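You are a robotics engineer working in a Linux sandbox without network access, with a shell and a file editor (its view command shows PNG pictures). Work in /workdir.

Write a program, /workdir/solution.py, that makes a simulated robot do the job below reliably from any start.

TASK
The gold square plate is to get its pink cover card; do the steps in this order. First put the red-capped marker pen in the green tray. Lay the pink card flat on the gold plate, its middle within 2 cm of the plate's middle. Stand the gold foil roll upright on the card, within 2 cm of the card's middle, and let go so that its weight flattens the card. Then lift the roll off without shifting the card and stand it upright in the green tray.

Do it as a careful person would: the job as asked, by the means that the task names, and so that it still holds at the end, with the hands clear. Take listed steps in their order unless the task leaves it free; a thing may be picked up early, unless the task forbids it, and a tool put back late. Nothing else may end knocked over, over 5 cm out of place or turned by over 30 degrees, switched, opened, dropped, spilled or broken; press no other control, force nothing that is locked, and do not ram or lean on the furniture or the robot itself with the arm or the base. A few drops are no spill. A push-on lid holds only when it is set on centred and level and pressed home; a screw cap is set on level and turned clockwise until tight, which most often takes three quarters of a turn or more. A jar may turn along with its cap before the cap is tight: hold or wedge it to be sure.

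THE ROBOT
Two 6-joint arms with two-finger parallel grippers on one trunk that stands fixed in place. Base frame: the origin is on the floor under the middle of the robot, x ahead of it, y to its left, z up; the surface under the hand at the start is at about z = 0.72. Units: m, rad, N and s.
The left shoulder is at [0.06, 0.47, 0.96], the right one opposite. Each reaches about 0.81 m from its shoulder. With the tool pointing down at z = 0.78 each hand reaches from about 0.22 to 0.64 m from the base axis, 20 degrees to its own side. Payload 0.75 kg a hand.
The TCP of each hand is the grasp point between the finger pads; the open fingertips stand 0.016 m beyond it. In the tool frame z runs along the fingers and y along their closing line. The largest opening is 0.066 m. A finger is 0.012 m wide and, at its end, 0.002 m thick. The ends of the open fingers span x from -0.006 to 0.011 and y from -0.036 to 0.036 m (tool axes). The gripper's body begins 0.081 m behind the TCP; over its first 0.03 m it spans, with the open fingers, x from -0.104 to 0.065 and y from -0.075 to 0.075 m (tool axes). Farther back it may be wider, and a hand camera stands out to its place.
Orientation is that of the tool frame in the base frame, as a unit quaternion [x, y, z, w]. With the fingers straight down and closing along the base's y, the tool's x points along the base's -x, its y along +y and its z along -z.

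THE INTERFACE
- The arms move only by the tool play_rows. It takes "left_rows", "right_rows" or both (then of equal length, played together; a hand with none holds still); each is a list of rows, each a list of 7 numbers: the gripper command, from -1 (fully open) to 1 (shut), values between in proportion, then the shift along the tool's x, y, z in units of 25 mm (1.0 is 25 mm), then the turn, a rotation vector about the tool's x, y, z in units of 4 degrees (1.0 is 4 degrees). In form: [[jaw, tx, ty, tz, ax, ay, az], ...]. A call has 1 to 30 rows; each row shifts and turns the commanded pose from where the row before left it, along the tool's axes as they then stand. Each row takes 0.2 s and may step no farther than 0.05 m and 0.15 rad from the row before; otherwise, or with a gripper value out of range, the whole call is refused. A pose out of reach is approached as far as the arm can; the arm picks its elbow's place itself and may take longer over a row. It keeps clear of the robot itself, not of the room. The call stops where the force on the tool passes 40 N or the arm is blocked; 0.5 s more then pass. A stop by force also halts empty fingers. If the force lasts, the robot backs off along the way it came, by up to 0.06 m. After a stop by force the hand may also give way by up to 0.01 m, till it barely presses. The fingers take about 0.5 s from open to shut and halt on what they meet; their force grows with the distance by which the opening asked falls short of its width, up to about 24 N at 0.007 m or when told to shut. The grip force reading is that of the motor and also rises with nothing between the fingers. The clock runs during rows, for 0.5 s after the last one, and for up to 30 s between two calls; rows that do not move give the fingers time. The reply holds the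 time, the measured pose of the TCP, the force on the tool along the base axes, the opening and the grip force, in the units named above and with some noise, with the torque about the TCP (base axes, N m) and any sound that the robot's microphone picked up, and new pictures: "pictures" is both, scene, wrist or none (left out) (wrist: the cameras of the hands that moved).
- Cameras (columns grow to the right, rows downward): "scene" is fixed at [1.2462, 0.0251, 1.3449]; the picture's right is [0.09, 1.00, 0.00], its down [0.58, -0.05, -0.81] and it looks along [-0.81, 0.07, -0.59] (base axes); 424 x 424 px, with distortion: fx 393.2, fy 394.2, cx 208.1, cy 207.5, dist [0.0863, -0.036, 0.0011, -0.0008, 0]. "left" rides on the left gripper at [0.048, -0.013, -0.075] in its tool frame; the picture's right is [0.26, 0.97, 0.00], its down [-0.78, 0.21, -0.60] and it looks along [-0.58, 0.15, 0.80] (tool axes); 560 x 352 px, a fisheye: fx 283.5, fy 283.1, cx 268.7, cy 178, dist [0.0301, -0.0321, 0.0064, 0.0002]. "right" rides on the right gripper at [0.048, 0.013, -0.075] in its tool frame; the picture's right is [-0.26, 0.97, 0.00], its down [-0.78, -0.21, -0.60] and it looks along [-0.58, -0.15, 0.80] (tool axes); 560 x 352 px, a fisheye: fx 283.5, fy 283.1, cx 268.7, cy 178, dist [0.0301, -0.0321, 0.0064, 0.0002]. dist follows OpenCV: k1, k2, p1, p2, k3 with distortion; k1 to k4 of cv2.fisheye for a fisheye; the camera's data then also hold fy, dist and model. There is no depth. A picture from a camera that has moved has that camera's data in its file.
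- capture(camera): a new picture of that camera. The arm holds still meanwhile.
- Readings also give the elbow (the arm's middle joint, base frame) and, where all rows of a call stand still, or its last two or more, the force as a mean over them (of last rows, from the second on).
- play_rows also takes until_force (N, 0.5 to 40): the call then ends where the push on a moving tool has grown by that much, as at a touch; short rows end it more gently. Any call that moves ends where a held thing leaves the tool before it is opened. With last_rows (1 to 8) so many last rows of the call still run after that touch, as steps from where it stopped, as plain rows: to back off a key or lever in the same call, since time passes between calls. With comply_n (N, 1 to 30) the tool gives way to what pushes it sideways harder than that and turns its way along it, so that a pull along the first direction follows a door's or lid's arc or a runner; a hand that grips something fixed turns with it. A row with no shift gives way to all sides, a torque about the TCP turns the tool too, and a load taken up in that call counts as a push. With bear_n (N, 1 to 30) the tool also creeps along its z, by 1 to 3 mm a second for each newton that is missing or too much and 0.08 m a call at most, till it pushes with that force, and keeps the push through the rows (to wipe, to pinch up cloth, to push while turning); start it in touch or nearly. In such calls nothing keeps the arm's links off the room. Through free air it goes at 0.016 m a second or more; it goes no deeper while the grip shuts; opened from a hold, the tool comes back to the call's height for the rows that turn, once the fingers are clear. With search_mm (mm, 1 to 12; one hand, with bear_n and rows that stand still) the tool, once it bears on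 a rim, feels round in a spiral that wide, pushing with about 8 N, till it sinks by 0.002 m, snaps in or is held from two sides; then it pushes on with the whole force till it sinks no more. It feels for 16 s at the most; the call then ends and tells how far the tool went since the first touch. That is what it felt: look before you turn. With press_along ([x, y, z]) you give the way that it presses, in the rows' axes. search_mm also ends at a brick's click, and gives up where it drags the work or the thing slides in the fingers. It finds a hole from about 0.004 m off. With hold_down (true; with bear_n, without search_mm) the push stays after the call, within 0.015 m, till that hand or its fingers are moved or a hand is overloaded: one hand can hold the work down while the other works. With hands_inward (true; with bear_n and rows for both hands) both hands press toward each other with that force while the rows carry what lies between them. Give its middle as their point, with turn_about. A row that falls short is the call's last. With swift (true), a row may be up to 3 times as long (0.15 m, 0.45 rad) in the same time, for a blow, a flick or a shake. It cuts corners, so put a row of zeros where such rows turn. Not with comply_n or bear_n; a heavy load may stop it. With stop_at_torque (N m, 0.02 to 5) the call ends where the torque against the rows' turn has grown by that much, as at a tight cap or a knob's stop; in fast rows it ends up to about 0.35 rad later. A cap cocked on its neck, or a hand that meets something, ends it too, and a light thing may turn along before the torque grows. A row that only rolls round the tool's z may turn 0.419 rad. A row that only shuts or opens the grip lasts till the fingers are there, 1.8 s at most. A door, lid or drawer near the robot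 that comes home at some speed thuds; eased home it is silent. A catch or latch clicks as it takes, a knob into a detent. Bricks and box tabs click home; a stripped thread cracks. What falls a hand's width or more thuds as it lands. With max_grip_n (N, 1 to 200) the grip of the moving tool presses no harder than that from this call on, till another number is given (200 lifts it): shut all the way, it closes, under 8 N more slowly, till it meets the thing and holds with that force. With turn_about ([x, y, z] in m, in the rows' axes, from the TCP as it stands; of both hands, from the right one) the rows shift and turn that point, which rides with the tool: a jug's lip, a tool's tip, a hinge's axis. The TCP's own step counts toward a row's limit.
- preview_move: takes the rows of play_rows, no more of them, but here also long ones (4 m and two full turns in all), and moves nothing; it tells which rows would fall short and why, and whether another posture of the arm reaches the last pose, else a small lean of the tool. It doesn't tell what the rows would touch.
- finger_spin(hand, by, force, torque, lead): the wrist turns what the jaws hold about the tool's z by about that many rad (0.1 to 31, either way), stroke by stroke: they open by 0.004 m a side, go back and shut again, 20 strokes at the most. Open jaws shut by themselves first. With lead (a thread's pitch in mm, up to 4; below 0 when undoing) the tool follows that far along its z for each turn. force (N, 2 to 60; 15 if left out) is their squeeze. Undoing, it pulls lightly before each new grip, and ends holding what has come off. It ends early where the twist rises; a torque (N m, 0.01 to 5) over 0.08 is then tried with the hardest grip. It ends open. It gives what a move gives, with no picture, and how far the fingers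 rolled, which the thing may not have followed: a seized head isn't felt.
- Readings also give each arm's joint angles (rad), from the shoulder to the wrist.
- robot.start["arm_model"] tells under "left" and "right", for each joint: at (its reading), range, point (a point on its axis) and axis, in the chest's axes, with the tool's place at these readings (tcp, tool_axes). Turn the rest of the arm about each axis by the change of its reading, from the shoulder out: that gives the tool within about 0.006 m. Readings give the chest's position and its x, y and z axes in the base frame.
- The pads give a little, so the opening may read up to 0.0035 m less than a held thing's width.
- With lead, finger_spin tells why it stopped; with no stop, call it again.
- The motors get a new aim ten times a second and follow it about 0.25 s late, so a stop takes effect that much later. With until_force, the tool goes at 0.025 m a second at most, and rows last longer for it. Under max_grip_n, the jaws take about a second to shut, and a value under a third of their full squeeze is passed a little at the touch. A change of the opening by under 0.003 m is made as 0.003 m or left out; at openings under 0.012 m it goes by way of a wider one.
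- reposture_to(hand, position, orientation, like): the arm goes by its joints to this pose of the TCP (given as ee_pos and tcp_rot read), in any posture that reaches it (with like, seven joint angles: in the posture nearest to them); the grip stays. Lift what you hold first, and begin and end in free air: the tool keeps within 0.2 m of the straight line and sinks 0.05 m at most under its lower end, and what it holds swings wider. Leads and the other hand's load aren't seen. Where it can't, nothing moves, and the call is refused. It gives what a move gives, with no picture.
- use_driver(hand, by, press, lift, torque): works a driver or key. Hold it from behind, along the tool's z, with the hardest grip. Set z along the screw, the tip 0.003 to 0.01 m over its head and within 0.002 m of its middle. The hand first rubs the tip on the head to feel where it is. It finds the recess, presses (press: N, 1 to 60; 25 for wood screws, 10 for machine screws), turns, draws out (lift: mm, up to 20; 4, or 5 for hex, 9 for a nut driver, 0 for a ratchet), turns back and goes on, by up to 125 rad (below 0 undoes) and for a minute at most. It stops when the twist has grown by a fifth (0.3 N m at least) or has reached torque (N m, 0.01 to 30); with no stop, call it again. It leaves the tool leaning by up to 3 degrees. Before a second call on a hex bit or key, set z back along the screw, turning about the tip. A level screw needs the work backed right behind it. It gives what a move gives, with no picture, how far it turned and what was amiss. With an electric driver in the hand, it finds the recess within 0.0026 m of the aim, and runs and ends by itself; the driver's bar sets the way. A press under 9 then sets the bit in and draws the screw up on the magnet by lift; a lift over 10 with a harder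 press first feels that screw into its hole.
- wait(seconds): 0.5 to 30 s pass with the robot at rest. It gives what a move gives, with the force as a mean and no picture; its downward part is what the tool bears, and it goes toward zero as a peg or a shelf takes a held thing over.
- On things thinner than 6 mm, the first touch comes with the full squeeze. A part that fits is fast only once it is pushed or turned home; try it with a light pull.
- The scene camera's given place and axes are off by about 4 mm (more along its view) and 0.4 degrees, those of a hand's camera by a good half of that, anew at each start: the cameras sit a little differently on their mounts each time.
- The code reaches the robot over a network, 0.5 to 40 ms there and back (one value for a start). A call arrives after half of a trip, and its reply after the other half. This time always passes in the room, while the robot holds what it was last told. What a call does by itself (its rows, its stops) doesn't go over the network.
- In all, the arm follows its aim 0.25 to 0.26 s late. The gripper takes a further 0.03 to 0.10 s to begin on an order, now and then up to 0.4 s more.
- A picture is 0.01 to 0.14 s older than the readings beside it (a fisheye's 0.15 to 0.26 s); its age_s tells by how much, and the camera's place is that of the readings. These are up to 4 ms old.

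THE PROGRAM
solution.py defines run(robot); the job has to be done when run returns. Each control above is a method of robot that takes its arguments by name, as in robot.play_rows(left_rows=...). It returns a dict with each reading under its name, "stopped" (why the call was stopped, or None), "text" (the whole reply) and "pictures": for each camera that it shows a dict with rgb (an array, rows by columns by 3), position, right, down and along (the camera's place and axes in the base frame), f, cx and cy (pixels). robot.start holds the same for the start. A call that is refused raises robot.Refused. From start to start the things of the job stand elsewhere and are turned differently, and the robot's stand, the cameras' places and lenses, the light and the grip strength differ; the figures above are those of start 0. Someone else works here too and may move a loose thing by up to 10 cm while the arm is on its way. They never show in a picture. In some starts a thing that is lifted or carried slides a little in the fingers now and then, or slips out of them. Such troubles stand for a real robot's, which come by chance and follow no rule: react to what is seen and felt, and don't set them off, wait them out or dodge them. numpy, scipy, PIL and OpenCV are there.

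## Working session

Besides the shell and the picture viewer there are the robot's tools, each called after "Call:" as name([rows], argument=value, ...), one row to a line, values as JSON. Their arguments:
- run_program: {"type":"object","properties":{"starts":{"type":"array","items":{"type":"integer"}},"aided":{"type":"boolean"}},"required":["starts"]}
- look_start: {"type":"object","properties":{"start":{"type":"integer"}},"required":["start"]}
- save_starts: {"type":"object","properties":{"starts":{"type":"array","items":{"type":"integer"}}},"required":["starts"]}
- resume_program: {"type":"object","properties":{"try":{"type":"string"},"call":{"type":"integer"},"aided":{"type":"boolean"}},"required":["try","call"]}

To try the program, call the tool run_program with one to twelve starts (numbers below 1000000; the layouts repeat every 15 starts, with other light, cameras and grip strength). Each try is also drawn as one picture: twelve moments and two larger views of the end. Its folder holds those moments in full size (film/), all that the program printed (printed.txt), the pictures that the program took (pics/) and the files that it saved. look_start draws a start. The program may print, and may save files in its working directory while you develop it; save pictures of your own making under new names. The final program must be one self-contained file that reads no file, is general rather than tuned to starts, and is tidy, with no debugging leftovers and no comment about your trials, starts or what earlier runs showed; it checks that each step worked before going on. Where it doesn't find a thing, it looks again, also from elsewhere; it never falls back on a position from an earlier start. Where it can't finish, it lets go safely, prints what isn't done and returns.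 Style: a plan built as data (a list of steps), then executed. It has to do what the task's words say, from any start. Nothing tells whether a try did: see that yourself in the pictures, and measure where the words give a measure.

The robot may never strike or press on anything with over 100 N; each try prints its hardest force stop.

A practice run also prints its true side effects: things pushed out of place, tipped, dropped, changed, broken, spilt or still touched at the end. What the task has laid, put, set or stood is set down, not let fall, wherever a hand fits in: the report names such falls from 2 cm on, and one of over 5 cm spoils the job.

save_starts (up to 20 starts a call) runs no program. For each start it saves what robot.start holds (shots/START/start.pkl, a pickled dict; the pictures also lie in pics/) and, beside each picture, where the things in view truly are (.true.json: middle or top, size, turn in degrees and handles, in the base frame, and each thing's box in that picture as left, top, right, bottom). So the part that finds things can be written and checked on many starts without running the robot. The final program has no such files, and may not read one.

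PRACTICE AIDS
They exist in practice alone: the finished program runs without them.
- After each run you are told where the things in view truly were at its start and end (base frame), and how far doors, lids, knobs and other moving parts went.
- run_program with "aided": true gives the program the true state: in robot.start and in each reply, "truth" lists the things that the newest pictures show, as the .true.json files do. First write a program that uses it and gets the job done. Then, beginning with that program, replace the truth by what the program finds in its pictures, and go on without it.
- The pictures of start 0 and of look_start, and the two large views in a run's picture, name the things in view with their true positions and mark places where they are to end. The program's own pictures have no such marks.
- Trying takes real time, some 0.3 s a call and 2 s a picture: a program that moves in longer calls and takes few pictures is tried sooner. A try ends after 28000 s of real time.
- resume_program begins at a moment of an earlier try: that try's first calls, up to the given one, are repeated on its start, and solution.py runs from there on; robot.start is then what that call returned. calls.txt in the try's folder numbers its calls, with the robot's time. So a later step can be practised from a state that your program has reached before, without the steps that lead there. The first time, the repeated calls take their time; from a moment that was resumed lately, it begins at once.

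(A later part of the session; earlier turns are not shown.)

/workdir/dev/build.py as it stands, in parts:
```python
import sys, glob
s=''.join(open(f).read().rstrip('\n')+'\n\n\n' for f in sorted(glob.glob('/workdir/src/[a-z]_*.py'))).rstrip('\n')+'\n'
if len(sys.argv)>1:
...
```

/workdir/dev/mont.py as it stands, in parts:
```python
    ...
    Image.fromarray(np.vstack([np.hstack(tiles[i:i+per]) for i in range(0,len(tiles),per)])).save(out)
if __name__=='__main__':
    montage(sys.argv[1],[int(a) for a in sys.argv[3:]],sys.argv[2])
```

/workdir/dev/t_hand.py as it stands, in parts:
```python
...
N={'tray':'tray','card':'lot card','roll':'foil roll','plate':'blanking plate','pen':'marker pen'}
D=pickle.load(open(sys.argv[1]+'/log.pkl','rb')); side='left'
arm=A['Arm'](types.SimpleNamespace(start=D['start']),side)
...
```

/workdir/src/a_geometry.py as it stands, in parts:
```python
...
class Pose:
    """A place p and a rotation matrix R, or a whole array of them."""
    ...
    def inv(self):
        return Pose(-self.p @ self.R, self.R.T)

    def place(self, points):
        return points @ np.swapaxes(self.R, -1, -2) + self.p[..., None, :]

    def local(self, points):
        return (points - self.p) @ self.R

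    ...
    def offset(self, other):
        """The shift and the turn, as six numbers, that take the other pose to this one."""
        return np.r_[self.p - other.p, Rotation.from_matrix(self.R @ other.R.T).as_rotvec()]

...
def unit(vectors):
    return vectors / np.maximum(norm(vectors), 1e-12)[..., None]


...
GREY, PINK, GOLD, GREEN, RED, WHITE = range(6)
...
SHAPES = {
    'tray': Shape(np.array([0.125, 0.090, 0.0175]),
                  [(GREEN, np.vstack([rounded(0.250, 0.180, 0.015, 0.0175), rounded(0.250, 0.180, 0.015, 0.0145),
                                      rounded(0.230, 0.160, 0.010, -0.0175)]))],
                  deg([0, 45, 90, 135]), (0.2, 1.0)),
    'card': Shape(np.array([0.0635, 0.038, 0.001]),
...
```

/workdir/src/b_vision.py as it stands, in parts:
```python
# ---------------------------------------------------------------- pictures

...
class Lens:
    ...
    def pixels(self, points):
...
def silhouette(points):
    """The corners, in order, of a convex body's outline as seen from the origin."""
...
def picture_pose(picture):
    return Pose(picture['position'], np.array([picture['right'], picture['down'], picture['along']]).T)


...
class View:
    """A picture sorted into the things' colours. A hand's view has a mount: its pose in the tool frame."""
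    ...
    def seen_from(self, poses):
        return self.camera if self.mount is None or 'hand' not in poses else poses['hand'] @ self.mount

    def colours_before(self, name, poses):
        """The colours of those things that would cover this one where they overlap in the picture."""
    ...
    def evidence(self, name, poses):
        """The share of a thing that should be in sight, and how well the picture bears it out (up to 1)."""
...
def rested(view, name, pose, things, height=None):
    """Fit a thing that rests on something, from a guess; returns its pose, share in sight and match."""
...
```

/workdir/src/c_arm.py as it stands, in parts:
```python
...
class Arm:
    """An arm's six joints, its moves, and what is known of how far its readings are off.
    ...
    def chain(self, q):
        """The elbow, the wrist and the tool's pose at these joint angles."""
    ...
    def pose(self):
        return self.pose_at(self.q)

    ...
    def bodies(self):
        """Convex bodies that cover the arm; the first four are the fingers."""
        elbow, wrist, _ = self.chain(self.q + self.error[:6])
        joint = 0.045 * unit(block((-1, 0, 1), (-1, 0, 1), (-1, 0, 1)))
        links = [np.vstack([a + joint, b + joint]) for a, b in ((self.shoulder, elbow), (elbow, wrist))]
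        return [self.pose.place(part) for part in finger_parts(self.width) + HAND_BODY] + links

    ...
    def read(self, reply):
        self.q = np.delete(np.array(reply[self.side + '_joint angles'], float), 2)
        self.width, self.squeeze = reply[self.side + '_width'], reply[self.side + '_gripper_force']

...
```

```bash
cd /workdir && cut -c1-235 runs/007_start1/printed.txt | head -90
```

```text
    1   2.5 travel 0.0s left to [ 310.  470. 1000.] dip 90 err [ 0.2 -1.8  5. ] [-0.5 -1.5  0.3] q [0.0, -0.36, 2.12, 0.01, 1.35, 0.0] w 66.0
    2   7.8 travel 0.0s right to [ 310. -470. 1000.] dip 90 err [-0.4 -0.8  2.8] [ 1.3 -1.4  0. ] q [-0.02, -0.36, 2.13, 0.02, 1.35, -0.03] w 66.0
    3   7.8 look 0.6s tray[-3,6,1] card[-3,14,0] roll[-2,12,1] plate[-5,12,1] pen[-4,8,0]
Next: put the marker pen in the tray
    5  16.5 travel 0.0s right to [362.  71. 814.] dip 65 err [-2.2  4.5  7.1] [ 0.5  0.1 -0.4] q [1.0, 0.87, 1.07, 0.3, 0.84, -1.13] w 66.0
    7  16.5 look 0.3s tray[-3,6,1] card[-3,13,0] roll[-2,13,0] plate[-7,10,1] pen[-3,9,0] | right off [ -9.2  16.9 -14.8] [-1.5 -2.8  1.9] loc [-0.3  1.4 -2.7]
    9  19.1 move right to [362.  72. 814.] err [-0.8  0.5 -1.4] [0. 0. 0.] w 40.3/0.1 play [-5. -2. 29.  4.]
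   11  19.1 look 0.2s tray[-3,6,1] card[-3,14,0] roll[-2,12,0] plate[-5,10,1] pen[-5,12,0] | right off [ -9.3  13.7 -12.1] [-1.2 -2.   2.5] loc [-0.8  0.6 -1. ]
   13  21.9 move right to [362.  89. 782.] err [0.4 0.3 1.1] [-0.3 -0.2 -0.1] w 40.3/0.0 play [-10.  -4.  27.  -0.]
   15  21.9 look 0.2s tray[-3,6,1] card[-3,14,0] roll[-3,13,0] plate[-7,10,1] pen[-5,12,0] | right off [ -5.9  12.2 -10.3] [-0.2 -1.6  2.3] loc [ 1.1 -0.  -0. ]
   16  24.3 move right to [362. 108. 741.] err [ 0.6 -1.8 -0.5] [-0.1  0.2  0.1] w 40.3/0.0 play [-12.  -2.  26.   4.]
   18  24.3 look 0.4s tray[-3,6,1] card[-3,14,0] roll[-1,11,1] plate[-6,9,1] pen[-3,11,0] | right off [ -4.   13.5 -10.7] [ 0.8 -1.2  2.7] loc [ 2.1  1.  -0.4]
   19  26.3 jaw 0 -> 18.2/31.8
   20  27.8 move right to [364. 109. 766.] err [-0.3 -0.5 -5.6] [-0.6  0.2 -0.2] w 18.2/31.9 play [ -7. -11.  36.  -0.]
   22  27.8 look 0.2s tray[-3,6,1] card[-3,14,0] roll[-2,11,0] plate[-4,10,1] pen[-3,10,5] | right off [-2.3 12.7 -9.7] [-0.4 -1.1  3. ] loc [2.8 0.5 0.4] | in [-15.5   1.3  14.6]
   23  34.2 travel 0.0s right to [ 471. -102.  766.] dip 69 err [-3.4  3.5  0.4] [0.6 0.5 0. ] q [0.58, 0.97, 1.01, 0.39, 1.27, -2.28] w 18.2
   25  34.2 look 0.2s tray[-2,7,1] card[-3,14,0] roll[-2,12,1] plate[-4,11,1] pen[1,2,12] | right off [-3.1  4.6 -1.1] [-1.1 -0.5  3.8] loc [ 1.2 -3.9  5.2] | in [-16.1   1.6  13.5]
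   26  35.8 travel 0.0s right to [ 469. -120.  765.] dip 72 err [1.7 2.4 1.6] [ 0.7 -0.4 -0.3] q [0.58, 0.97, 1.02, 0.33, 1.25, -2.22] w 18.2
   28  35.8 look 0.3s tray[-2,5,1] card[-3,14,0] roll[-2,12,1] plate[-4,11,1] pen[0,1,11] | right off [-2.3  2.8 -1.9] [-1.2 -0.2  4.1] loc [ 1.5 -4.8  4. ] | in [-16.1   1.9  13.6]
   29  38.0 travel 0.0s right to [ 469. -134.  765.] dip 73 err [0.9 0.1 0.7] [ 0.1 -0.1 -0.4] q [0.59, 1.01, 0.93, 0.24, 1.4, -2.41] w 18.2
   31  38.0 look 0.2s tray[-2,5,1] card[-3,14,0] roll[-2,12,1] plate[-5,12,1] pen[2,2,12] | right off [-0.7  2.  -0.9] [-1.1 -0.1  3.6] loc [ 2.  -4.6  4. ] | in [-16.1   2.3  13.9]
   32  40.9 travel 0.0s right to [ 468. -125.  765.] dip 73 err [-0.9  1.2 -0.1] [0.3 0.1 0.7] q [0.59, 0.96, 1.05, 0.32, 1.25, -1.95] w 18.2
   34  40.9 look 0.2s tray[-2,5,1] card[-3,14,0] roll[-1,10,0] plate[-5,12,1] pen[1,0,13] | right off [-0.6  2.4 -1. ] [-1.5 -0.2  4. ] loc [ 2.  -4.   3.8] | in [-16.    3.2  13.4]
   38  44.7 move right to [ 469. -125.  748.] err [1.5 2.2 4.3] [ 0.4 -0.4 -0.1] w 18.2/31.3 play [-30. -17.  27.  -5.]
   39  46.4 move right to [ 469. -125.  738.] err [ 3.2  4.5 10.4] [ 0.6 -0.7  0.2] w 16.8/26.5 play [-30. -17.  27.  -5.]
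   40  48.1 jaw 40 -> 38.7/0.0
   41  51.0 move right to [ 489. -132.  805.] err [-0.9 -4.3 -8.1] [-0.9  0.6  0.5] w 39.8/0.1 play [-24. -17.  38.  -6.]
   43  51.0 look 0.2s tray[-1,6,1] card[-3,14,0] roll[-2,12,1] plate[-5,12,1] pen[1,4,-1] | right off [-1.4  3.7 -1.4] [-1.3 -0.2  3.6] loc [ 1.2 -2.8  3.3]
   44  57.6 travel 0.0s right to [ 310. -470. 1000.] dip 90 err [-1.4 -1.4 -0.2] [ 0.8 -1.1  0.5] q [-0.05, -0.37, 2.16, 0.05, 1.31, -0.01] w 39.8
   46  58.7 look 0.3s tray[-3,7,1] card[-3,14,0] roll[-2,12,1] plate[-5,12,1] pen[-3,8,-1]
Next: lay the card on the plate
   50  73.0 travel 0.0s left to [506. 340. 823.] dip 6 err [-4.6 -5.1 -5.3] [-0.6  0.8 -1.2] q [0.22, 0.75, 2.34, -0.19, -1.4, 1.6] w 66.0
   52  73.0 look 0.3s tray[-3,7,1] card[0,13,0] roll[-3,13,0] plate[-5,12,1] pen[-5,6,-1] | left off [-5.5  2.  -7. ] [-2.6  2.7 -1.3] loc [-0.   0.6 -0.3]
   53  74.6 move left to [509. 339. 823.] err [-0.5  1.5 -6.4] [ 0.5  0.9 -0.2] w 66.0/0.0 play [ 4. -5. 32.  7.]
   55  74.6 look 0.5s tray[-3,7,1] card[-1,13,0] roll[-3,13,0] plate[-5,13,1] pen[-9,5,-1] | left off [-5.1  1.4 -7.3] [-2.9  2.7 -1.7] loc [-0.1  0.3 -0.4]
   56  76.8 move left to [540. 325. 819.] err [0.5 0.5 1.3] [-0.2 -0.2  0.2] w 66.0/0.1 play [ 3. -5. 31.  7.]
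   58  76.8 look 0.5s tray[-3,7,1] card[-1,13,0] roll[-3,13,0] plate[-4,12,1] pen![-9,5,-1] | left off [-5.1  2.3 -7.5] [-2.7  2.8 -2. ] loc [-0.2  0.8 -0.2]
   61  80.6 move left to [582. 308. 815.] err [-0.5 -0.6 -1.1] [-0.1  0.1 -0.2] w 66.0/0.1 play [ 6. -5. 35.  7.]
   63  80.6 look 0.3s tray[-3,7,1] card[-2,13,0] roll[-3,13,0] plate[-5,12,1] pen[-3,9,-1] | left off [-2.5  3.1 -6.3] [-2.6  2.5 -2.2] loc [1.2 1.  0.5]
   64  81.8 move left to [581. 309. 815.] err [-0.4 -0.3 -1.4] [ 0.3  0.1 -0.1] w 66.0/0.0 play [ 7. -5. 36.  7.]
   65  83.8 jaw 0 -> 1.3/33.2
   66  85.3 move left to [580. 309. 838.] err [-0.4  0.4 -2.9] [ 0.2 -0.1  0.1] w 1.3/32.6 play [10. -6. 43.  7.]
   68  85.3 look 0.3s tray[-3,7,1] card[-1,12,2] roll[-2,12,1] plate[-5,12,1] pen![-3,9,-1] | left off [-4.1  1.9 -4.4] [-2.3  2.5 -2.3] loc [0.1 0.2 1.6] | in [ 2.9 -1.3 65.1]
   69  89.6 travel 0.0s left to [450. 286. 805.] dip 26 err [0.2 1.2 1.9] [-0.1  0.1  0.1] q [0.22, 0.54, 2.37, -0.65, -0.94, 1.68] w 1.3
   71  89.6 look 0.3s tray[-3,7,1] card[-4,12,1] roll[-1,11,1] plate[-4,11,1] pen![-3,9,-1] | left off [-6.3  5.5 -5.8] [-0.6  3.3 -0.8] loc [ 0.2 -0.6  0.3] | in [ 3.1 -1.8 61.2]
   72  91.5 move left to [453. 283. 786.] err [ 1.1 -0.7  1.4] [-0.   0.1  0.2] w 1.3/33.2 play [ 0. -6. 38.  6.]
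   73  93.0 move left to [453. 283. 778.] err [ 0.6 -0.1  1. ] [-0.1 -0.7 -0.1] w 1.3/33.0 play [ 0. -6. 38.  6.]
   75  97.4 move left to [410. 332. 778.] err [ 3.1 -1.3  4.7] [-0.2 -1.  -0.2] w 66.0/0.0 play [-2. -9. 32.  4.]
   77  97.4 look 0.8s tray[-3,7,1] card[-5,12,0] roll[-2,11,1] plate?[-4,11,1] pen[-3,8,-1] | left off [-7.5  6.1 -7.3] [-1.   3.2 -0.9] loc [-0.5  0.3 -1.2]
   81 112.8 travel 0.0s left to [ 310.  470. 1000.] dip 90 err [-1.4 -4.3  0.8] [-1.2 -0.3 -0.9] q [0.04, -0.34, 2.12, 0.05, 1.33, -0.04] w 66.0
   82 112.8 look 0.6s tray[-3,7,1] card[-6,13,0] roll[-1,11,1] plate?[-4,11,1] pen![-3,8,-1]
   84 112.8 look 0.7s tray[-3,7,1] card[-6,12,0] roll[-1,11,1] plate?[-4,11,1] pen![-3,8,-1] | left off [-4.9 17.5  0.4] [2.3 1.4 2.9] loc [ 0.1  0.5 -0.3]
   86 112.8 look 1.0s tray[-3,6,1] card[-6,13,0] roll[-1,11,1] plate?[-4,11,1] pen![-3,8,-1] | right off [-2.4  8.1 -3. ] [-1.9  1.3  3. ] loc [ 0.1  1.2 -1.1]
   87 117.6 travel 0.0s left to [ 265.  327. 1000.] dip 90 err [ 0.3 -3.7 -1.4] [-0.5  0.2 -1.1] q [0.64, -0.31, 2.1, 0.05, 1.32, -0.05] w 66.0
   89 117.6 look 0.8s tray[-4,8,1] card[-4,12,0] roll[-3,12,0] plate?[-4,11,1] pen![-3,8,-1] | left off [-2.8 17.3  1.1] [ 2.7 -0.2  3.2] loc [-0.8  0.  -0.2]
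   90 120.9 travel 0.0s left to [ 310.  470. 1000.] dip 90 err [-3.2 -1.8 -0.7] [-0.2  0.3 -0.6] q [0.04, -0.33, 2.12, 0.04, 1.34, -0.04] w 66.0
   91 123.5 travel 0.0s right to [ 265. -327. 1000.] dip 90 err [-1.  -4.9 -1.3] [-0.3 -0.8 -0. ] q [0.56, -0.39, 2.16, 0.02, 1.34, -0.0] w 65.8
   93 123.5 look 0.7s tray[-5,7,1] card[-6,13,0] roll[-1,11,1] plate?[-4,11,1] pen[0,9,-1] | right off [-2.5  5.  -1.2] [-2.3  0.5  2.7] loc [-1.8 -1.1  0.3]
   94 126.7 travel 0.0s right to [ 310. -470. 1000.] dip 90 err [ 2.2  1.9 -5.4] [0.5 1.1 0.5] q [-0.05, -0.31, 2.12, 0.04, 1.33, -0.02] w 65.8
   95 129.2 travel 0.0s left to [ 265.  613. 1000.] dip 90 err [-0.6 -0.1  0.3] [0. 0. 0.] q [-0.57, -0.35, 2.14, 0.04, 1.34, -0.02] w 66.0
   97 129.2 look 0.8s tray[-3,7,1] card[-5,13,0] roll[-1,11,1] plate?[-4,11,1] pen![0,9,-1] | left off [-9.8 14.6  1.4] [1.1 2.5 3.1] loc [-0.2  0.1 -0.2]
   98 132.5 travel 0.0s left to [ 310.  470. 1000.] dip 90 err [ 1.4 -1.8 -0.2] [-1.   0.1  0.1] q [0.03, -0.33, 2.12, 0.06, 1.32, -0.04] w 66.0
   99 135.0 travel 0.0s right to [ 265. -613. 1000.] dip 90 err [-1.5  2.  -1.3] [0.5 0.  0.1] q [-0.65, -0.32, 2.11, 0.04, 1.34, -0.0] w 65.8
  101 135.0 look 0.9s tray[-3,7,1] card[-6,13,0] roll[-1,11,1] plate?[-4,11,1] pen![0,9,-1] | right off [-5.8  9.2 -1.7] [-0.7  1.9  3. ] loc [-0.1 -0.1  0. ]
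  102 138.4 travel 0.0s right to [ 310. -470. 1000.] dip 90 err [-0.8 -2.2  3. ] [-0.  -0.8 -0.6] q [-0.06, -0.35, 2.12, 0.03, 1.34, -0.0] w 65.8
  103 142.3 travel 0.0s left to [ 166.  243. 1000.] dip 90 err [-0.8  0.1 -0.6] [-0.  -0.4 -0.5] q [1.14, -0.31, 2.1, 0.03, 1.32, -0.06] w 66.0
  105 142.3 look 0.8s tray[-3,7,1] card[-4,12,0] roll[-2,12,1] plate?[-4,11,1] pen![0,9,-1] | left off [ 0.1 16.3  0.8] [ 2.1 -1.4  3.4] loc [-0.8  0.5 -0.7]
  106 147.1 travel 0.0s left to [ 310.  470. 1000.] dip 90 err [ 0.3 -0.8 -0.1] [-0.3  0.2  0.2] q [0.04, -0.32, 2.11, 0.04, 1.33, -0.02] w 66.0
  107 151.2 travel 0.0s right to [ 166. -244. 1000.] dip 90 err [-0.3 -2.6  4.1] [ 0.2 -1.9  0.3] q [1.13, -0.4, 2.15, 0.0, 1.35, 0.04] w 65.8
  109 151.2 look 0.7s tray[-6,8,1] card[-4,13,0] roll[-4,13,0] plate[-2,8,1] pen[-4,7,-1] | right off [ 4.9  2.4 -9.3] [-1.5 -0.8  2.9] loc [ 1.6 -1.3 -3.7]
  110 156.0 travel 0.0s right to [ 310. -470. 1000.] dip 90 err [ 1.7  0.5 -4.7] [0.5 1.1 0.2] q [-0.05, -0.33, 2.1, 0.03, 1.37, -0.01] w 65.8
Next: stand the roll on the card
  111 162.4 travel 0.0s left to [620. 322. 854.] dip 60 err [ 0.1  2.2 -4.2] [ 0.4  0.5 -0. ] q [0.12, 0.79, 1.14, 0.57, 1.01, -1.4] w 66.0
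  113 162.4 look 0.8s tray[-3,7,1] card[-5,12,0] roll[-1,12,1] plate[295,-57,1] pen![-4,7,-1] | left off [-6.5 12.2 -1.4] [1.3 2.  1.4] loc [ 1.4 -0.6  1.4]
the roll is no longer where it was
  114 169.6 travel 0.0s left to [ 310.  470. 1000.] dip 90 err [-1.  -0.7  0.7] [-0.3 -0.2 -0.2] q [0.03, -0.33, 2.13, 0.04, 1.33, -0.03] w 66.0
  115 169.6 look 0.5s tray[-3,7,1] card[-13,22,-9] roll[0,10,1] plate![295,-57,1] pen![-4,7,-1]
  117 169.6 look 0.8s tray[-3,7,1] card[-12,19,-9] roll[-1,12,1] plate![295,-57,1] pen![-4,7,-1] | left off [-8.  20.9 -1.3] [3.6 1.9 2.3] loc [-1.6  2.7 -2.7]
  119 169.6 look 0.8s tray[-3,7,1] card[-13,22,-9] roll[0,10,1] plate![295,-57,1] pen[-3,10,-1] | right off [-2.8  8.2 -5.8] [-1.5  1.1  3.1] loc [ 0.2  0.3 -0.2]
  120 174.2 travel 0.0s left to [ 265.  327. 1000.] dip 90 err [-0.8  0.   0.5] [-0.5 -0.   0.4] q [0.63, -0.32, 2.1, 0.06, 1.31, -0.03] w 66.0
  122 174.2 look 0.7s tray[-6,8,1] card[1,9,-9] roll[-2,11,1] plate![295,-57,1] pen[-6,6,-1] | left off [-3.9 17.  -1. ] [ 2.8 -0.3  3.1] loc [-1.5 -1.1 -1.9]
  123 177.4 travel 0.0s left to [ 310.  470. 1000.] dip 90 err [ 0.4  0.9 -1.2] [ 0.3  0.  -0.4] q [0.03, -0.32, 2.11, 0.04, 1.34, -0.04] w 66.0
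  124 180.1 travel 0.0s right to [ 265. -327. 1000.] dip 90 err [ 1.9 -1.7  3.3] [-0.  -0.8 -0.4] q [0.57, -0.37, 2.12, 0.02, 1.36, 0.01] w 65.8
  126 180.1 look 0.7s tray[-5,8,1] card[-13,22,-9] roll[0,11,1] plate![295,-57,1] pen[-1,8,-1] | right off [-3.2  2.5 -4.1] [-1.8  0.4  2.5] loc [-2.1 -2.   1.1]
  127 183.3 travel 0.0s right to [ 310. -470. 1000.] dip 90 err [-0.2  1.6 -3.6] [0.7 0.8 0.3] q [-0.04, -0.33, 2.11, 0.04, 1.35, -0.01] w 65.8
  128 185.8 travel 0.0s left to [ 265.  613. 1000.] dip 90 err [ 0.2 -0.3  1.1] [-0.1 -0.2  0.2] q [-0.57, -0.34, 2.12, 0.04, 1.34, -0.02] w 66.0
  130 185.8 look 0.7s tray[-3,7,1] card[-12,21,-9] roll[0,10,1] plate![295,-57,1] pen![-1,8,-1] | left off [-12.1  16.6  -0.5] [2.2 3.  3.1] loc [-1.   1.5 -1.9]
  131 189.1 travel 0.0s left to [ 310.  470. 1000.] dip 90 err [0.7 0.4 0.3] [ 0.  -0.3 -0.2] q [0.03, -0.33, 2.12, 0.06, 1.32, -0.04] w 66.0
  132 191.6 travel 0.0s right to [ 265. -613. 1000.] dip 90 err [ 2.4  0.2 -5.2] [1.  0.6 0.3] q [-0.65, -0.3, 2.09, 0.04, 1.34, -0.01] w 65.8
  134 191.6 look 0.7s tray[-3,7,1] card[-13,22,-9] roll[0,10,1] plate![295,-57,1] pen[-3,9,-1] | right off [-4.6 11.8 -5. ] [-0.5  1.8  3. ] loc [-0.1 -0.1  0.1]
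```

View /workdir/runs/007_start1/film.png

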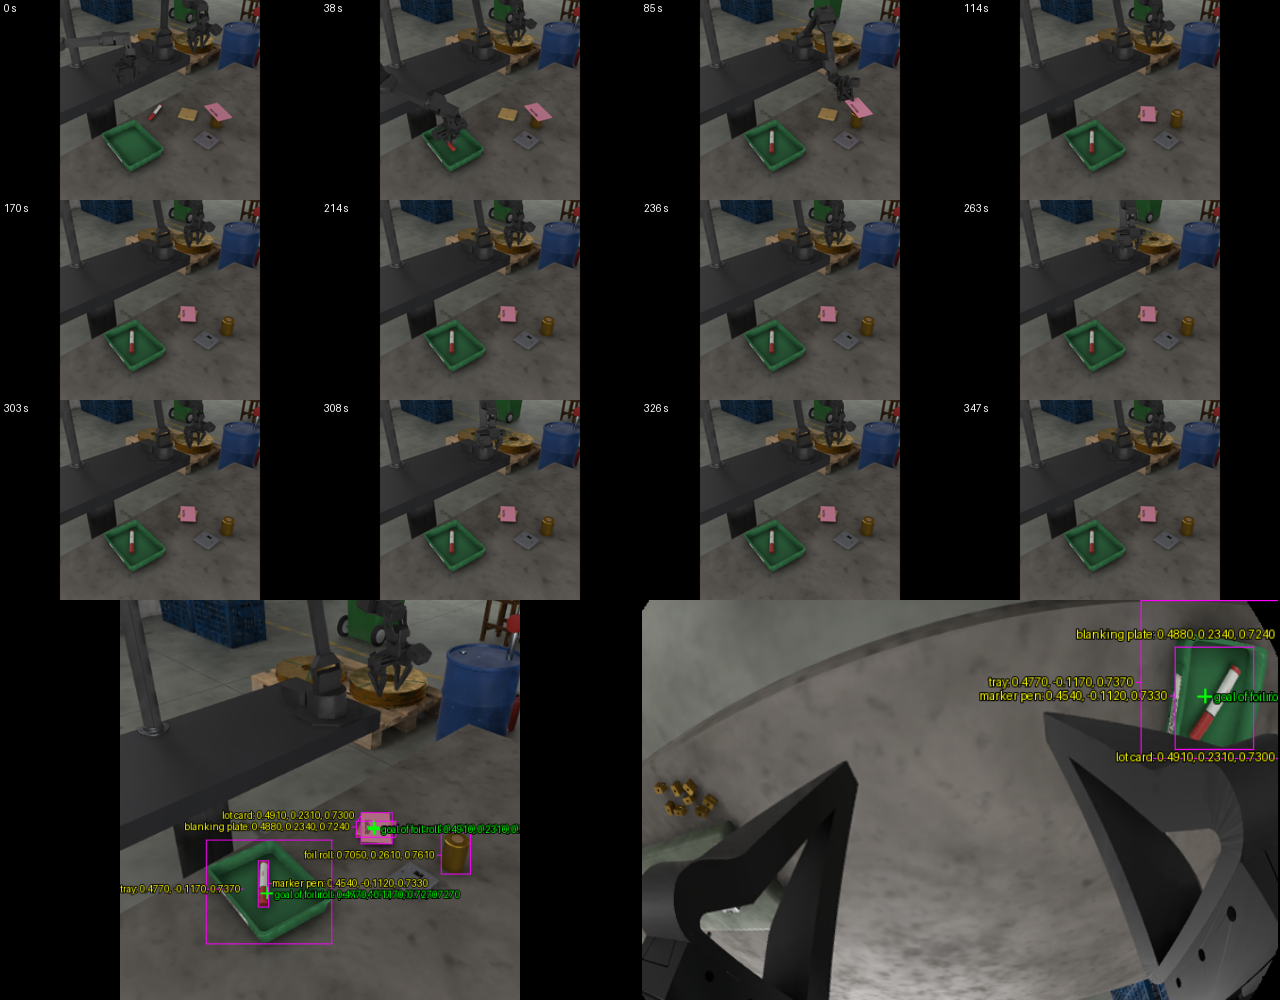

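```bash
cd /workdir && cat > dev/ov.py <<'EOF'
"""ov.py RUN idx... : model outlines over the pictures of the looks that ended at these calls. L=1 shows labels."""
import sys, pickle, glob, os, types
exec(''.join(open(f).read() for f in sorted(glob.glob('/workdir/src/[a-z]_*.py'))))
from PIL import Image
np.set_printoptions(linewidth=200, suppress=True, precision=1)
PAL=np.array([[0,0,0],[255,100,200],[255,200,0],[0,200,0],[255,0,0],[255,255,255]],np.uint8)
def load(run):
    run=glob.glob(f'/workdir/runs/{run}*')[0]
    return pickle.load(open(run+'/log.pkl','rb'))
def rebuild(D,i):
    """views, things, arms at look i"""
    L=D['log']; m=L[i-1]['model']; rb=types.SimpleNamespace(start=D['start'])
    arms=[Arm(rb,'left'),Arm(rb,'right')]
    for a in arms:
        d=m['arms'][a.side]; a.q,a.error,a.width,a.mount,a.doubt=d['q'],d['error'],d['width'],Pose(*d['mount']),d['doubt']; a.checked_at=a.pose
    things={n:Pose(*p) for n,p in m['things'].items()}
    cam=L[i-1]['kw']['camera']; j=i if cam=='scene' else i-1
    pic=L[j-1]['reply']['pictures']['scene']
    views=[(View(pic,picture_pose(pic),[b for a in arms for b in a.bodies()]),pic)]; arm=None
    if cam!='scene':
        arm=arms[cam=='right']; pic=L[i-1]['reply']['pictures'][cam]
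        views.append((View(pic,arm.pose@arm.mount,arm.bodies()[:4]+arms[cam=='left'].bodies(),arm.mount),pic))
    return views,things,arms,arm
def draw(v,pic,things,labels=False,k=1):
    im=(255*(pic['rgb']/255)**0.7).astype(np.uint8)
    if labels: im=np.where(v.labels[...,None]>0,PAL[v.labels],im//2)
    im=cv2.resize(im,None,fx=k,fy=k,interpolation=cv2.INTER_CUBIC if not labels else cv2.INTER_NEAREST)
    for c in cv2.findContours(v.hidden.astype(np.uint8),cv2.RETR_LIST,cv2.CHAIN_APPROX_NONE)[0]: cv2.polylines(im,[(c*k+(k-1)/2).astype(np.int32)],True,(0,0,255),1)
    cam=v.seen_from(things)
    for n in things:
        if n not in SHAPES: continue
        for c,b in SHAPES[n].parts:
            cs=silhouette(cam.local(things[n].place(b))); e=np.linspace(cs,np.roll(cs,-1,0),8,endpoint=False,axis=1).reshape(-1,3)
            if (unit(e)[:,2]>0.3).any(): cv2.polylines(im,[np.round((v.lens.pixels(e)*k+(k-1)/2)*8).astype(np.int32)],True,(0,255,255),1,cv2.LINE_AA,3)
    return im
def tile(views,things,tag,labels=False):
    t=np.zeros((352,560+352,3),np.uint8); v,pic=views[0]
    im=draw(v,pic,things,labels,2); uv=v.lens.pixels(v.camera.local(np.array([p.p for n,p in things.items() if n in SHAPES])))*2
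    c=(uv.min(0)+uv.max(0))/2; h=int(min(424,max(176,np.ptp(uv,axis=0).max()/2+90))); c=np.clip(c,h,848-h).astype(int)
    t[:,560:]=cv2.resize(im[c[1]-h:c[1]+h,c[0]-h:c[0]+h],(352,352),interpolation=cv2.INTER_AREA)
    if len(views)>1: t[:,:560]=draw(*views[1],things,labels)
    cv2.putText(t,tag,(5,20),0,0.7,(255,255,0),2); return t
def sheet(tiles,out='/workdir/pics/ov.png',per=2):
    while len(tiles)%per: tiles.append(tiles[0]*0)
    Image.fromarray(np.vstack([np.hstack(tiles[i:i+per]) for i in range(0,len(tiles),per)])).save(out)
if __name__=='__main__':
    D=load(sys.argv[1]); tiles=[]
    for i in map(int,sys.argv[2:]):
        views,things,arms,arm=rebuild(D,i)
        print(i,' | '.join(' '.join(f'{n}:{a:.2f}/{b:.2f}' for n in things for a,b in [v.evidence(n,things)] if a>0) for v,_ in views))
        tiles.append(tile(views,things,str(i),bool(os.environ.get('L'))))
    sheet(tiles,per=2 if len(tiles)>1 else 1)
EOF
python3 dev/ov.py 007 11 18 22 25 34 43
```

```text
11 tray:1.00/0.91 card:1.00/1.00 roll:0.48/0.96 plate:1.00/1.00 pen:1.00/0.93 | card:0.26/1.00 roll:0.81/0.99 plate:0.59/1.00 pen:1.00/0.86
18 tray:1.00/0.92 card:1.00/1.00 roll:0.48/0.96 plate:1.00/1.00 pen:0.13/1.00 | roll:0.37/1.00 plate:0.19/1.00 pen:1.00/0.77
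22 tray:1.00/0.91 card:1.00/1.00 roll:0.48/0.96 plate:1.00/1.00 pen:0.09/1.00 | card:0.24/1.00 roll:0.65/0.98 plate:0.45/1.00 pen:0.94/0.78
25 tray:0.62/0.91 card:1.00/1.00 roll:0.48/0.96 plate:1.00/1.00 | tray:0.32/0.95 plate:0.73/1.00 pen:0.93/0.82
34 tray:0.58/0.93 card:1.00/1.00 roll:0.50/0.96 plate:1.00/1.00 pen:0.06/1.00 | tray:0.31/0.96 card:0.31/0.89 roll:0.30/0.98 pen:0.92/0.82
43 tray:0.60/0.93 card:1.00/1.00 roll:0.48/0.96 plate:1.00/1.00 pen:0.21/1.00 | tray:0.52/0.91 roll:0.03/1.00 pen:0.92/0.10
```

View /workdir/pics/ov.png

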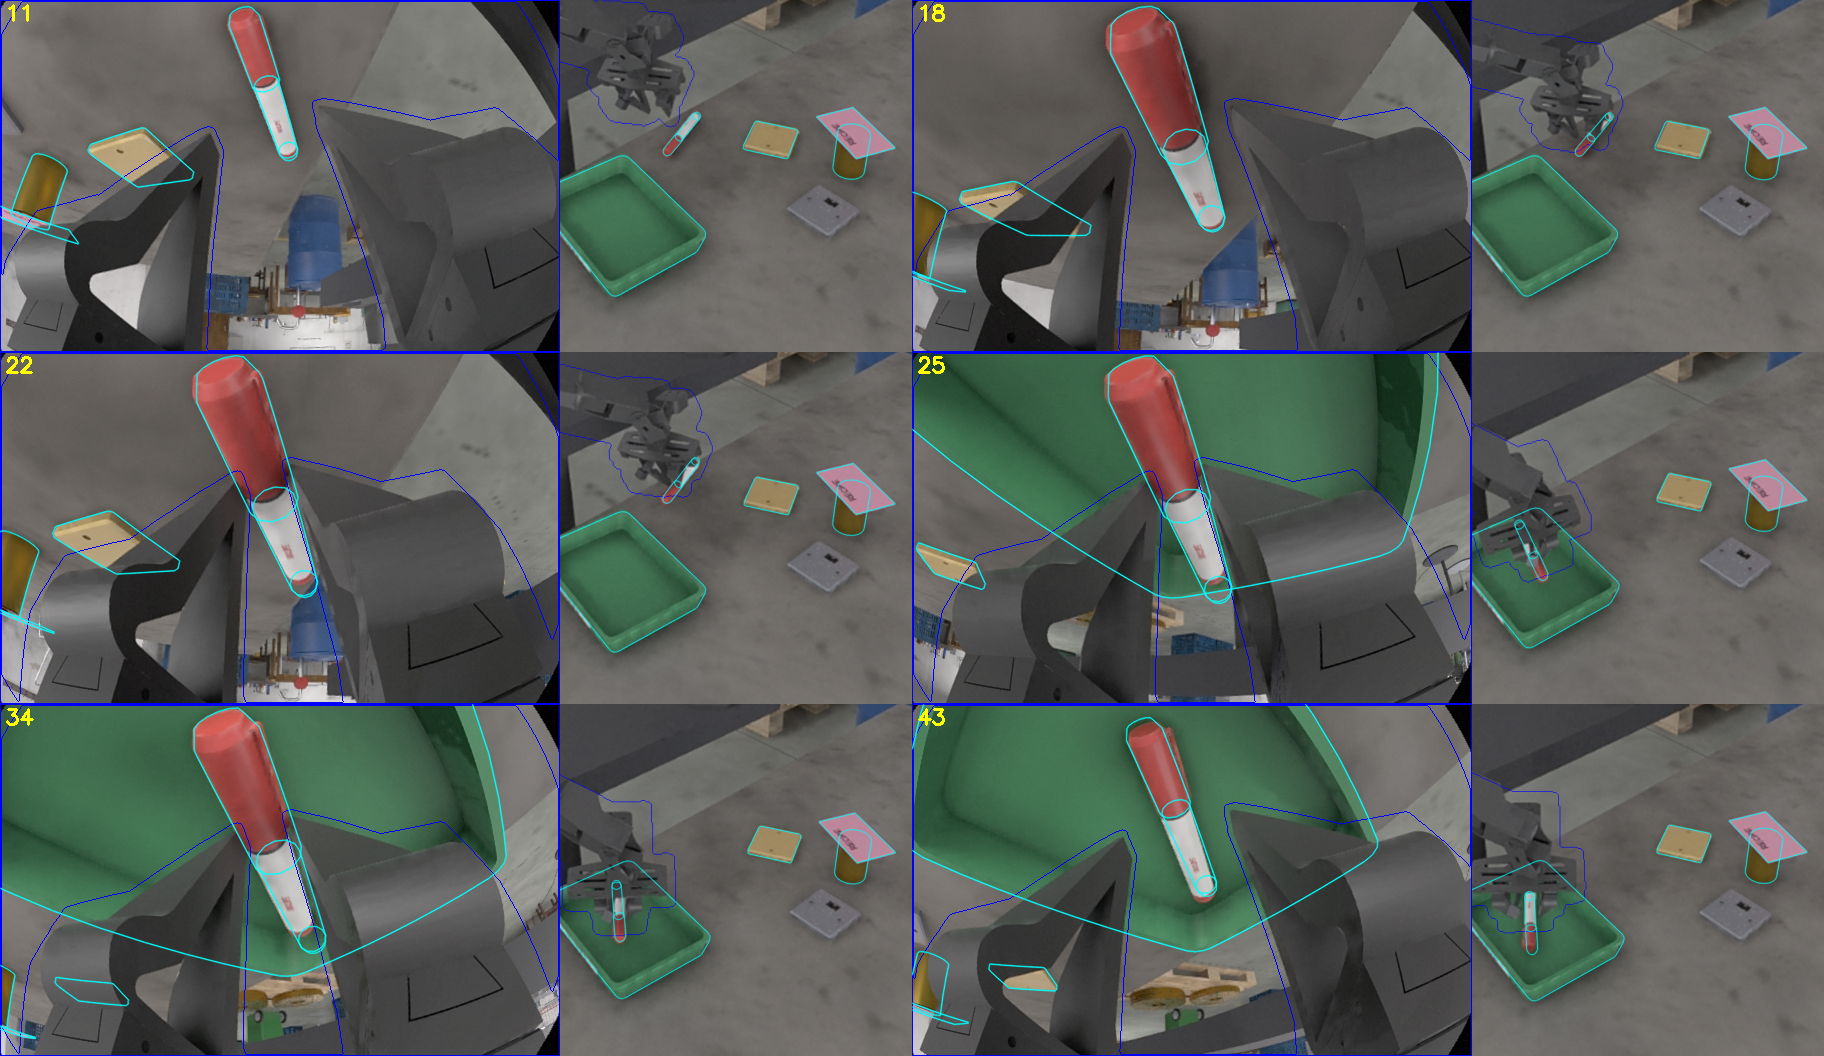

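```bash
cd /workdir && cat > /tmp/a.py <<'EOF'
exec(open('/workdir/dev/ov.py').read().split("if __name__")[0])
D=load('007')
for i in (18,22,25,28,34,43):
    views,things,arms,arm=rebuild(D,i); T={t['name']:t for j in (i-2,i-1) for t in D['log'][j]['reply']['truth']}
    p=things['pen']; t=T['marker pen']; raw=arm.chain(arm.q)[2]; pic=views[1][1]
    print(i,p.p*1000,np.degrees(p.yaw).round(1),np.degrees(np.arcsin(p.R[2,0])).round(1),t['centre'],t['yaw'],t['tilt'],t['foot_top_z'],'raw',raw.p*1000,'creep',(picture_pose(pic)@arm.given_mount.inv()).offset(raw)*1000, 'mount',(arm.mount.p-arm.given_mount.p)*1000)
EOF
python3 /tmp/a.py; L=1 python3 dev/ov.py 007 46 77 84 113
```

```text
18 [358.8 128.2 729. ] -70.2 0.0 [0.362, 0.117, 0.729] -68.0 0 [0.72, 0.738] raw [369.1  94.6 751. ] creep [-0.   0.7  0.1 -1.9 -2.  -0.3] mount [ 1.   0.5 -1. ]
22 [358.  126.3 753.4] -68.6 -2.4 [0.361, 0.116, 0.748] -68.0 0 [0.739, 0.758] raw [367.6  95.1 770.8] creep [-0.2  0.5  0.  -2.8 -1.2  0.5] mount [ 1.   0.5 -1. ]
25 [448.  -99.8 767.2] -20.9 -2.4 [0.447, -0.102, 0.755] -22.0 3 [0.745, 0.765] raw [ 469.7 -111.   775.6] creep [-0.4  0.7  0.1 -0.  -2.5 -1. ] mount [ 1.   0.5 -1. ]
28 [ 453.3 -112.8  757.3] -21.7 -0.1 [0.453, -0.114, 0.746] -23.0 6 [0.732, 0.759] raw [ 474.1 -121.7  767.5] creep [-0.6  0.3 -0.7 -1.1 -2.7  1.2] mount [ 1.   0.5 -1. ]
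34 [ 450.2 -114.4  757.7] -35.2 0.3 [0.449, -0.114, 0.745] -38.0 12 [0.731, 0.76] raw [ 468.2 -125.7  766.6] creep [-0.2  1.  -0.  -1.4 -3.7  1.3] mount [ 1.   0.5 -1. ]
43 [ 455.3 -108.2  732. ] -36.4 0.0 [0.454, -0.112, 0.733] -39.0 0 [0.724, 0.742] raw [ 488.3 -139.2  797.9] creep [ 0.2  1.4  0.4 -0.4 -5.  -0.3] mount [ 1.   0.5 -1. ]
46 tray:0.98/0.92 card:1.00/1.00 roll:0.48/0.96 plate:1.00/1.00 pen:0.87/0.98
77 tray:0.98/0.90 card:1.00/0.99 roll:1.00/1.00 plate:0.10/0.82 pen:0.82/0.98 | card:0.75/0.91 roll:0.72/1.00 plate:0.07/0.54
84 tray:0.98/0.90 card:1.00/1.00 roll:1.00/1.00 plate:0.10/0.81 pen:0.82/0.99 | card:0.07/0.99 plate:0.01/0.60
113 tray:0.98/0.91 card:1.00/0.99 roll:1.00/0.99 plate:1.00/0.00 pen:0.93/0.99 | card:0.48/0.99 roll:0.85/1.00 plate:0.74/0.89
```

View /workdir/pics/ov.png

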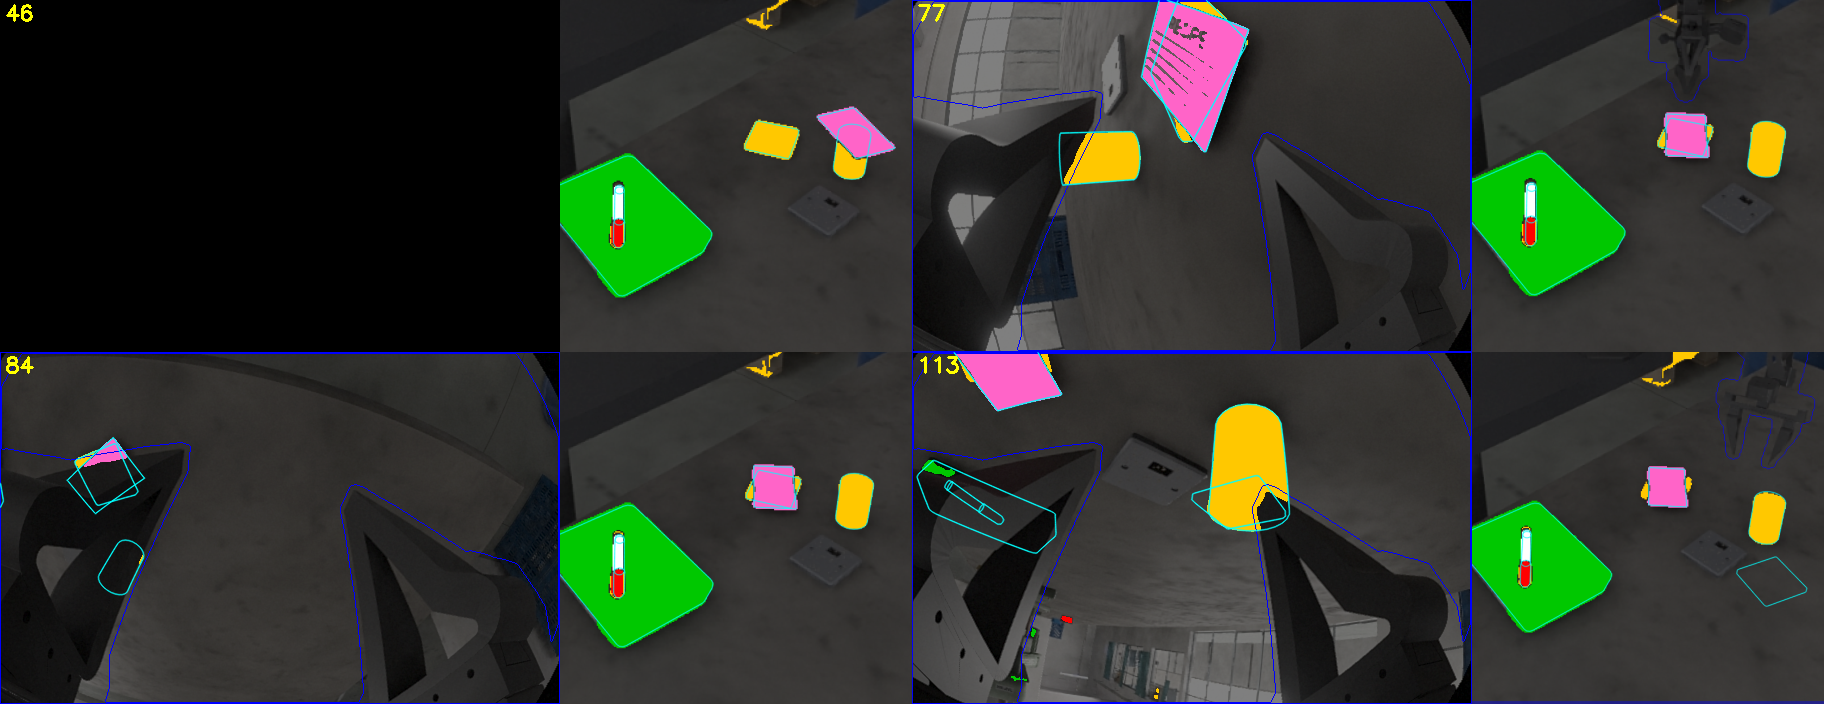

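```bash
cd /workdir && cat > /tmp/a.py <<'EOF'
exec(open('/workdir/dev/ov.py').read().split("if __name__")[0])
D=load('007')
views,things,arms,arm=rebuild(D,82); v=views[0][0]
p,s,m=rested(v,'pen',things['pen'],things); print(p.offset(things['pen'])*1000,s,m,v.colours_before('pen',things),{c:np.bincount(v.outlines[c].beside,minlength=6) for c in (RED,WHITE)})
T=[]
for i in (15,18,22,43):
    views,things,arms,arm=rebuild(D,i); v,pic=views[1]
    a=draw(v,pic,things,k=3)[0:780,520:1000]; T.append(a)
Image.fromarray(np.hstack(T)).save('pics/ov.png')
EOF
python3 /tmp/a.py
```

```text
[  18.     5.9    0.    -0.    -0.  -967.9] 0.15365239294710328 -1.0491803278688525 [3, 2] {4: array([74,  0,  9, 41,  0, 14]), 5: array([28,  0, 18, 52, 16,  0])}
```

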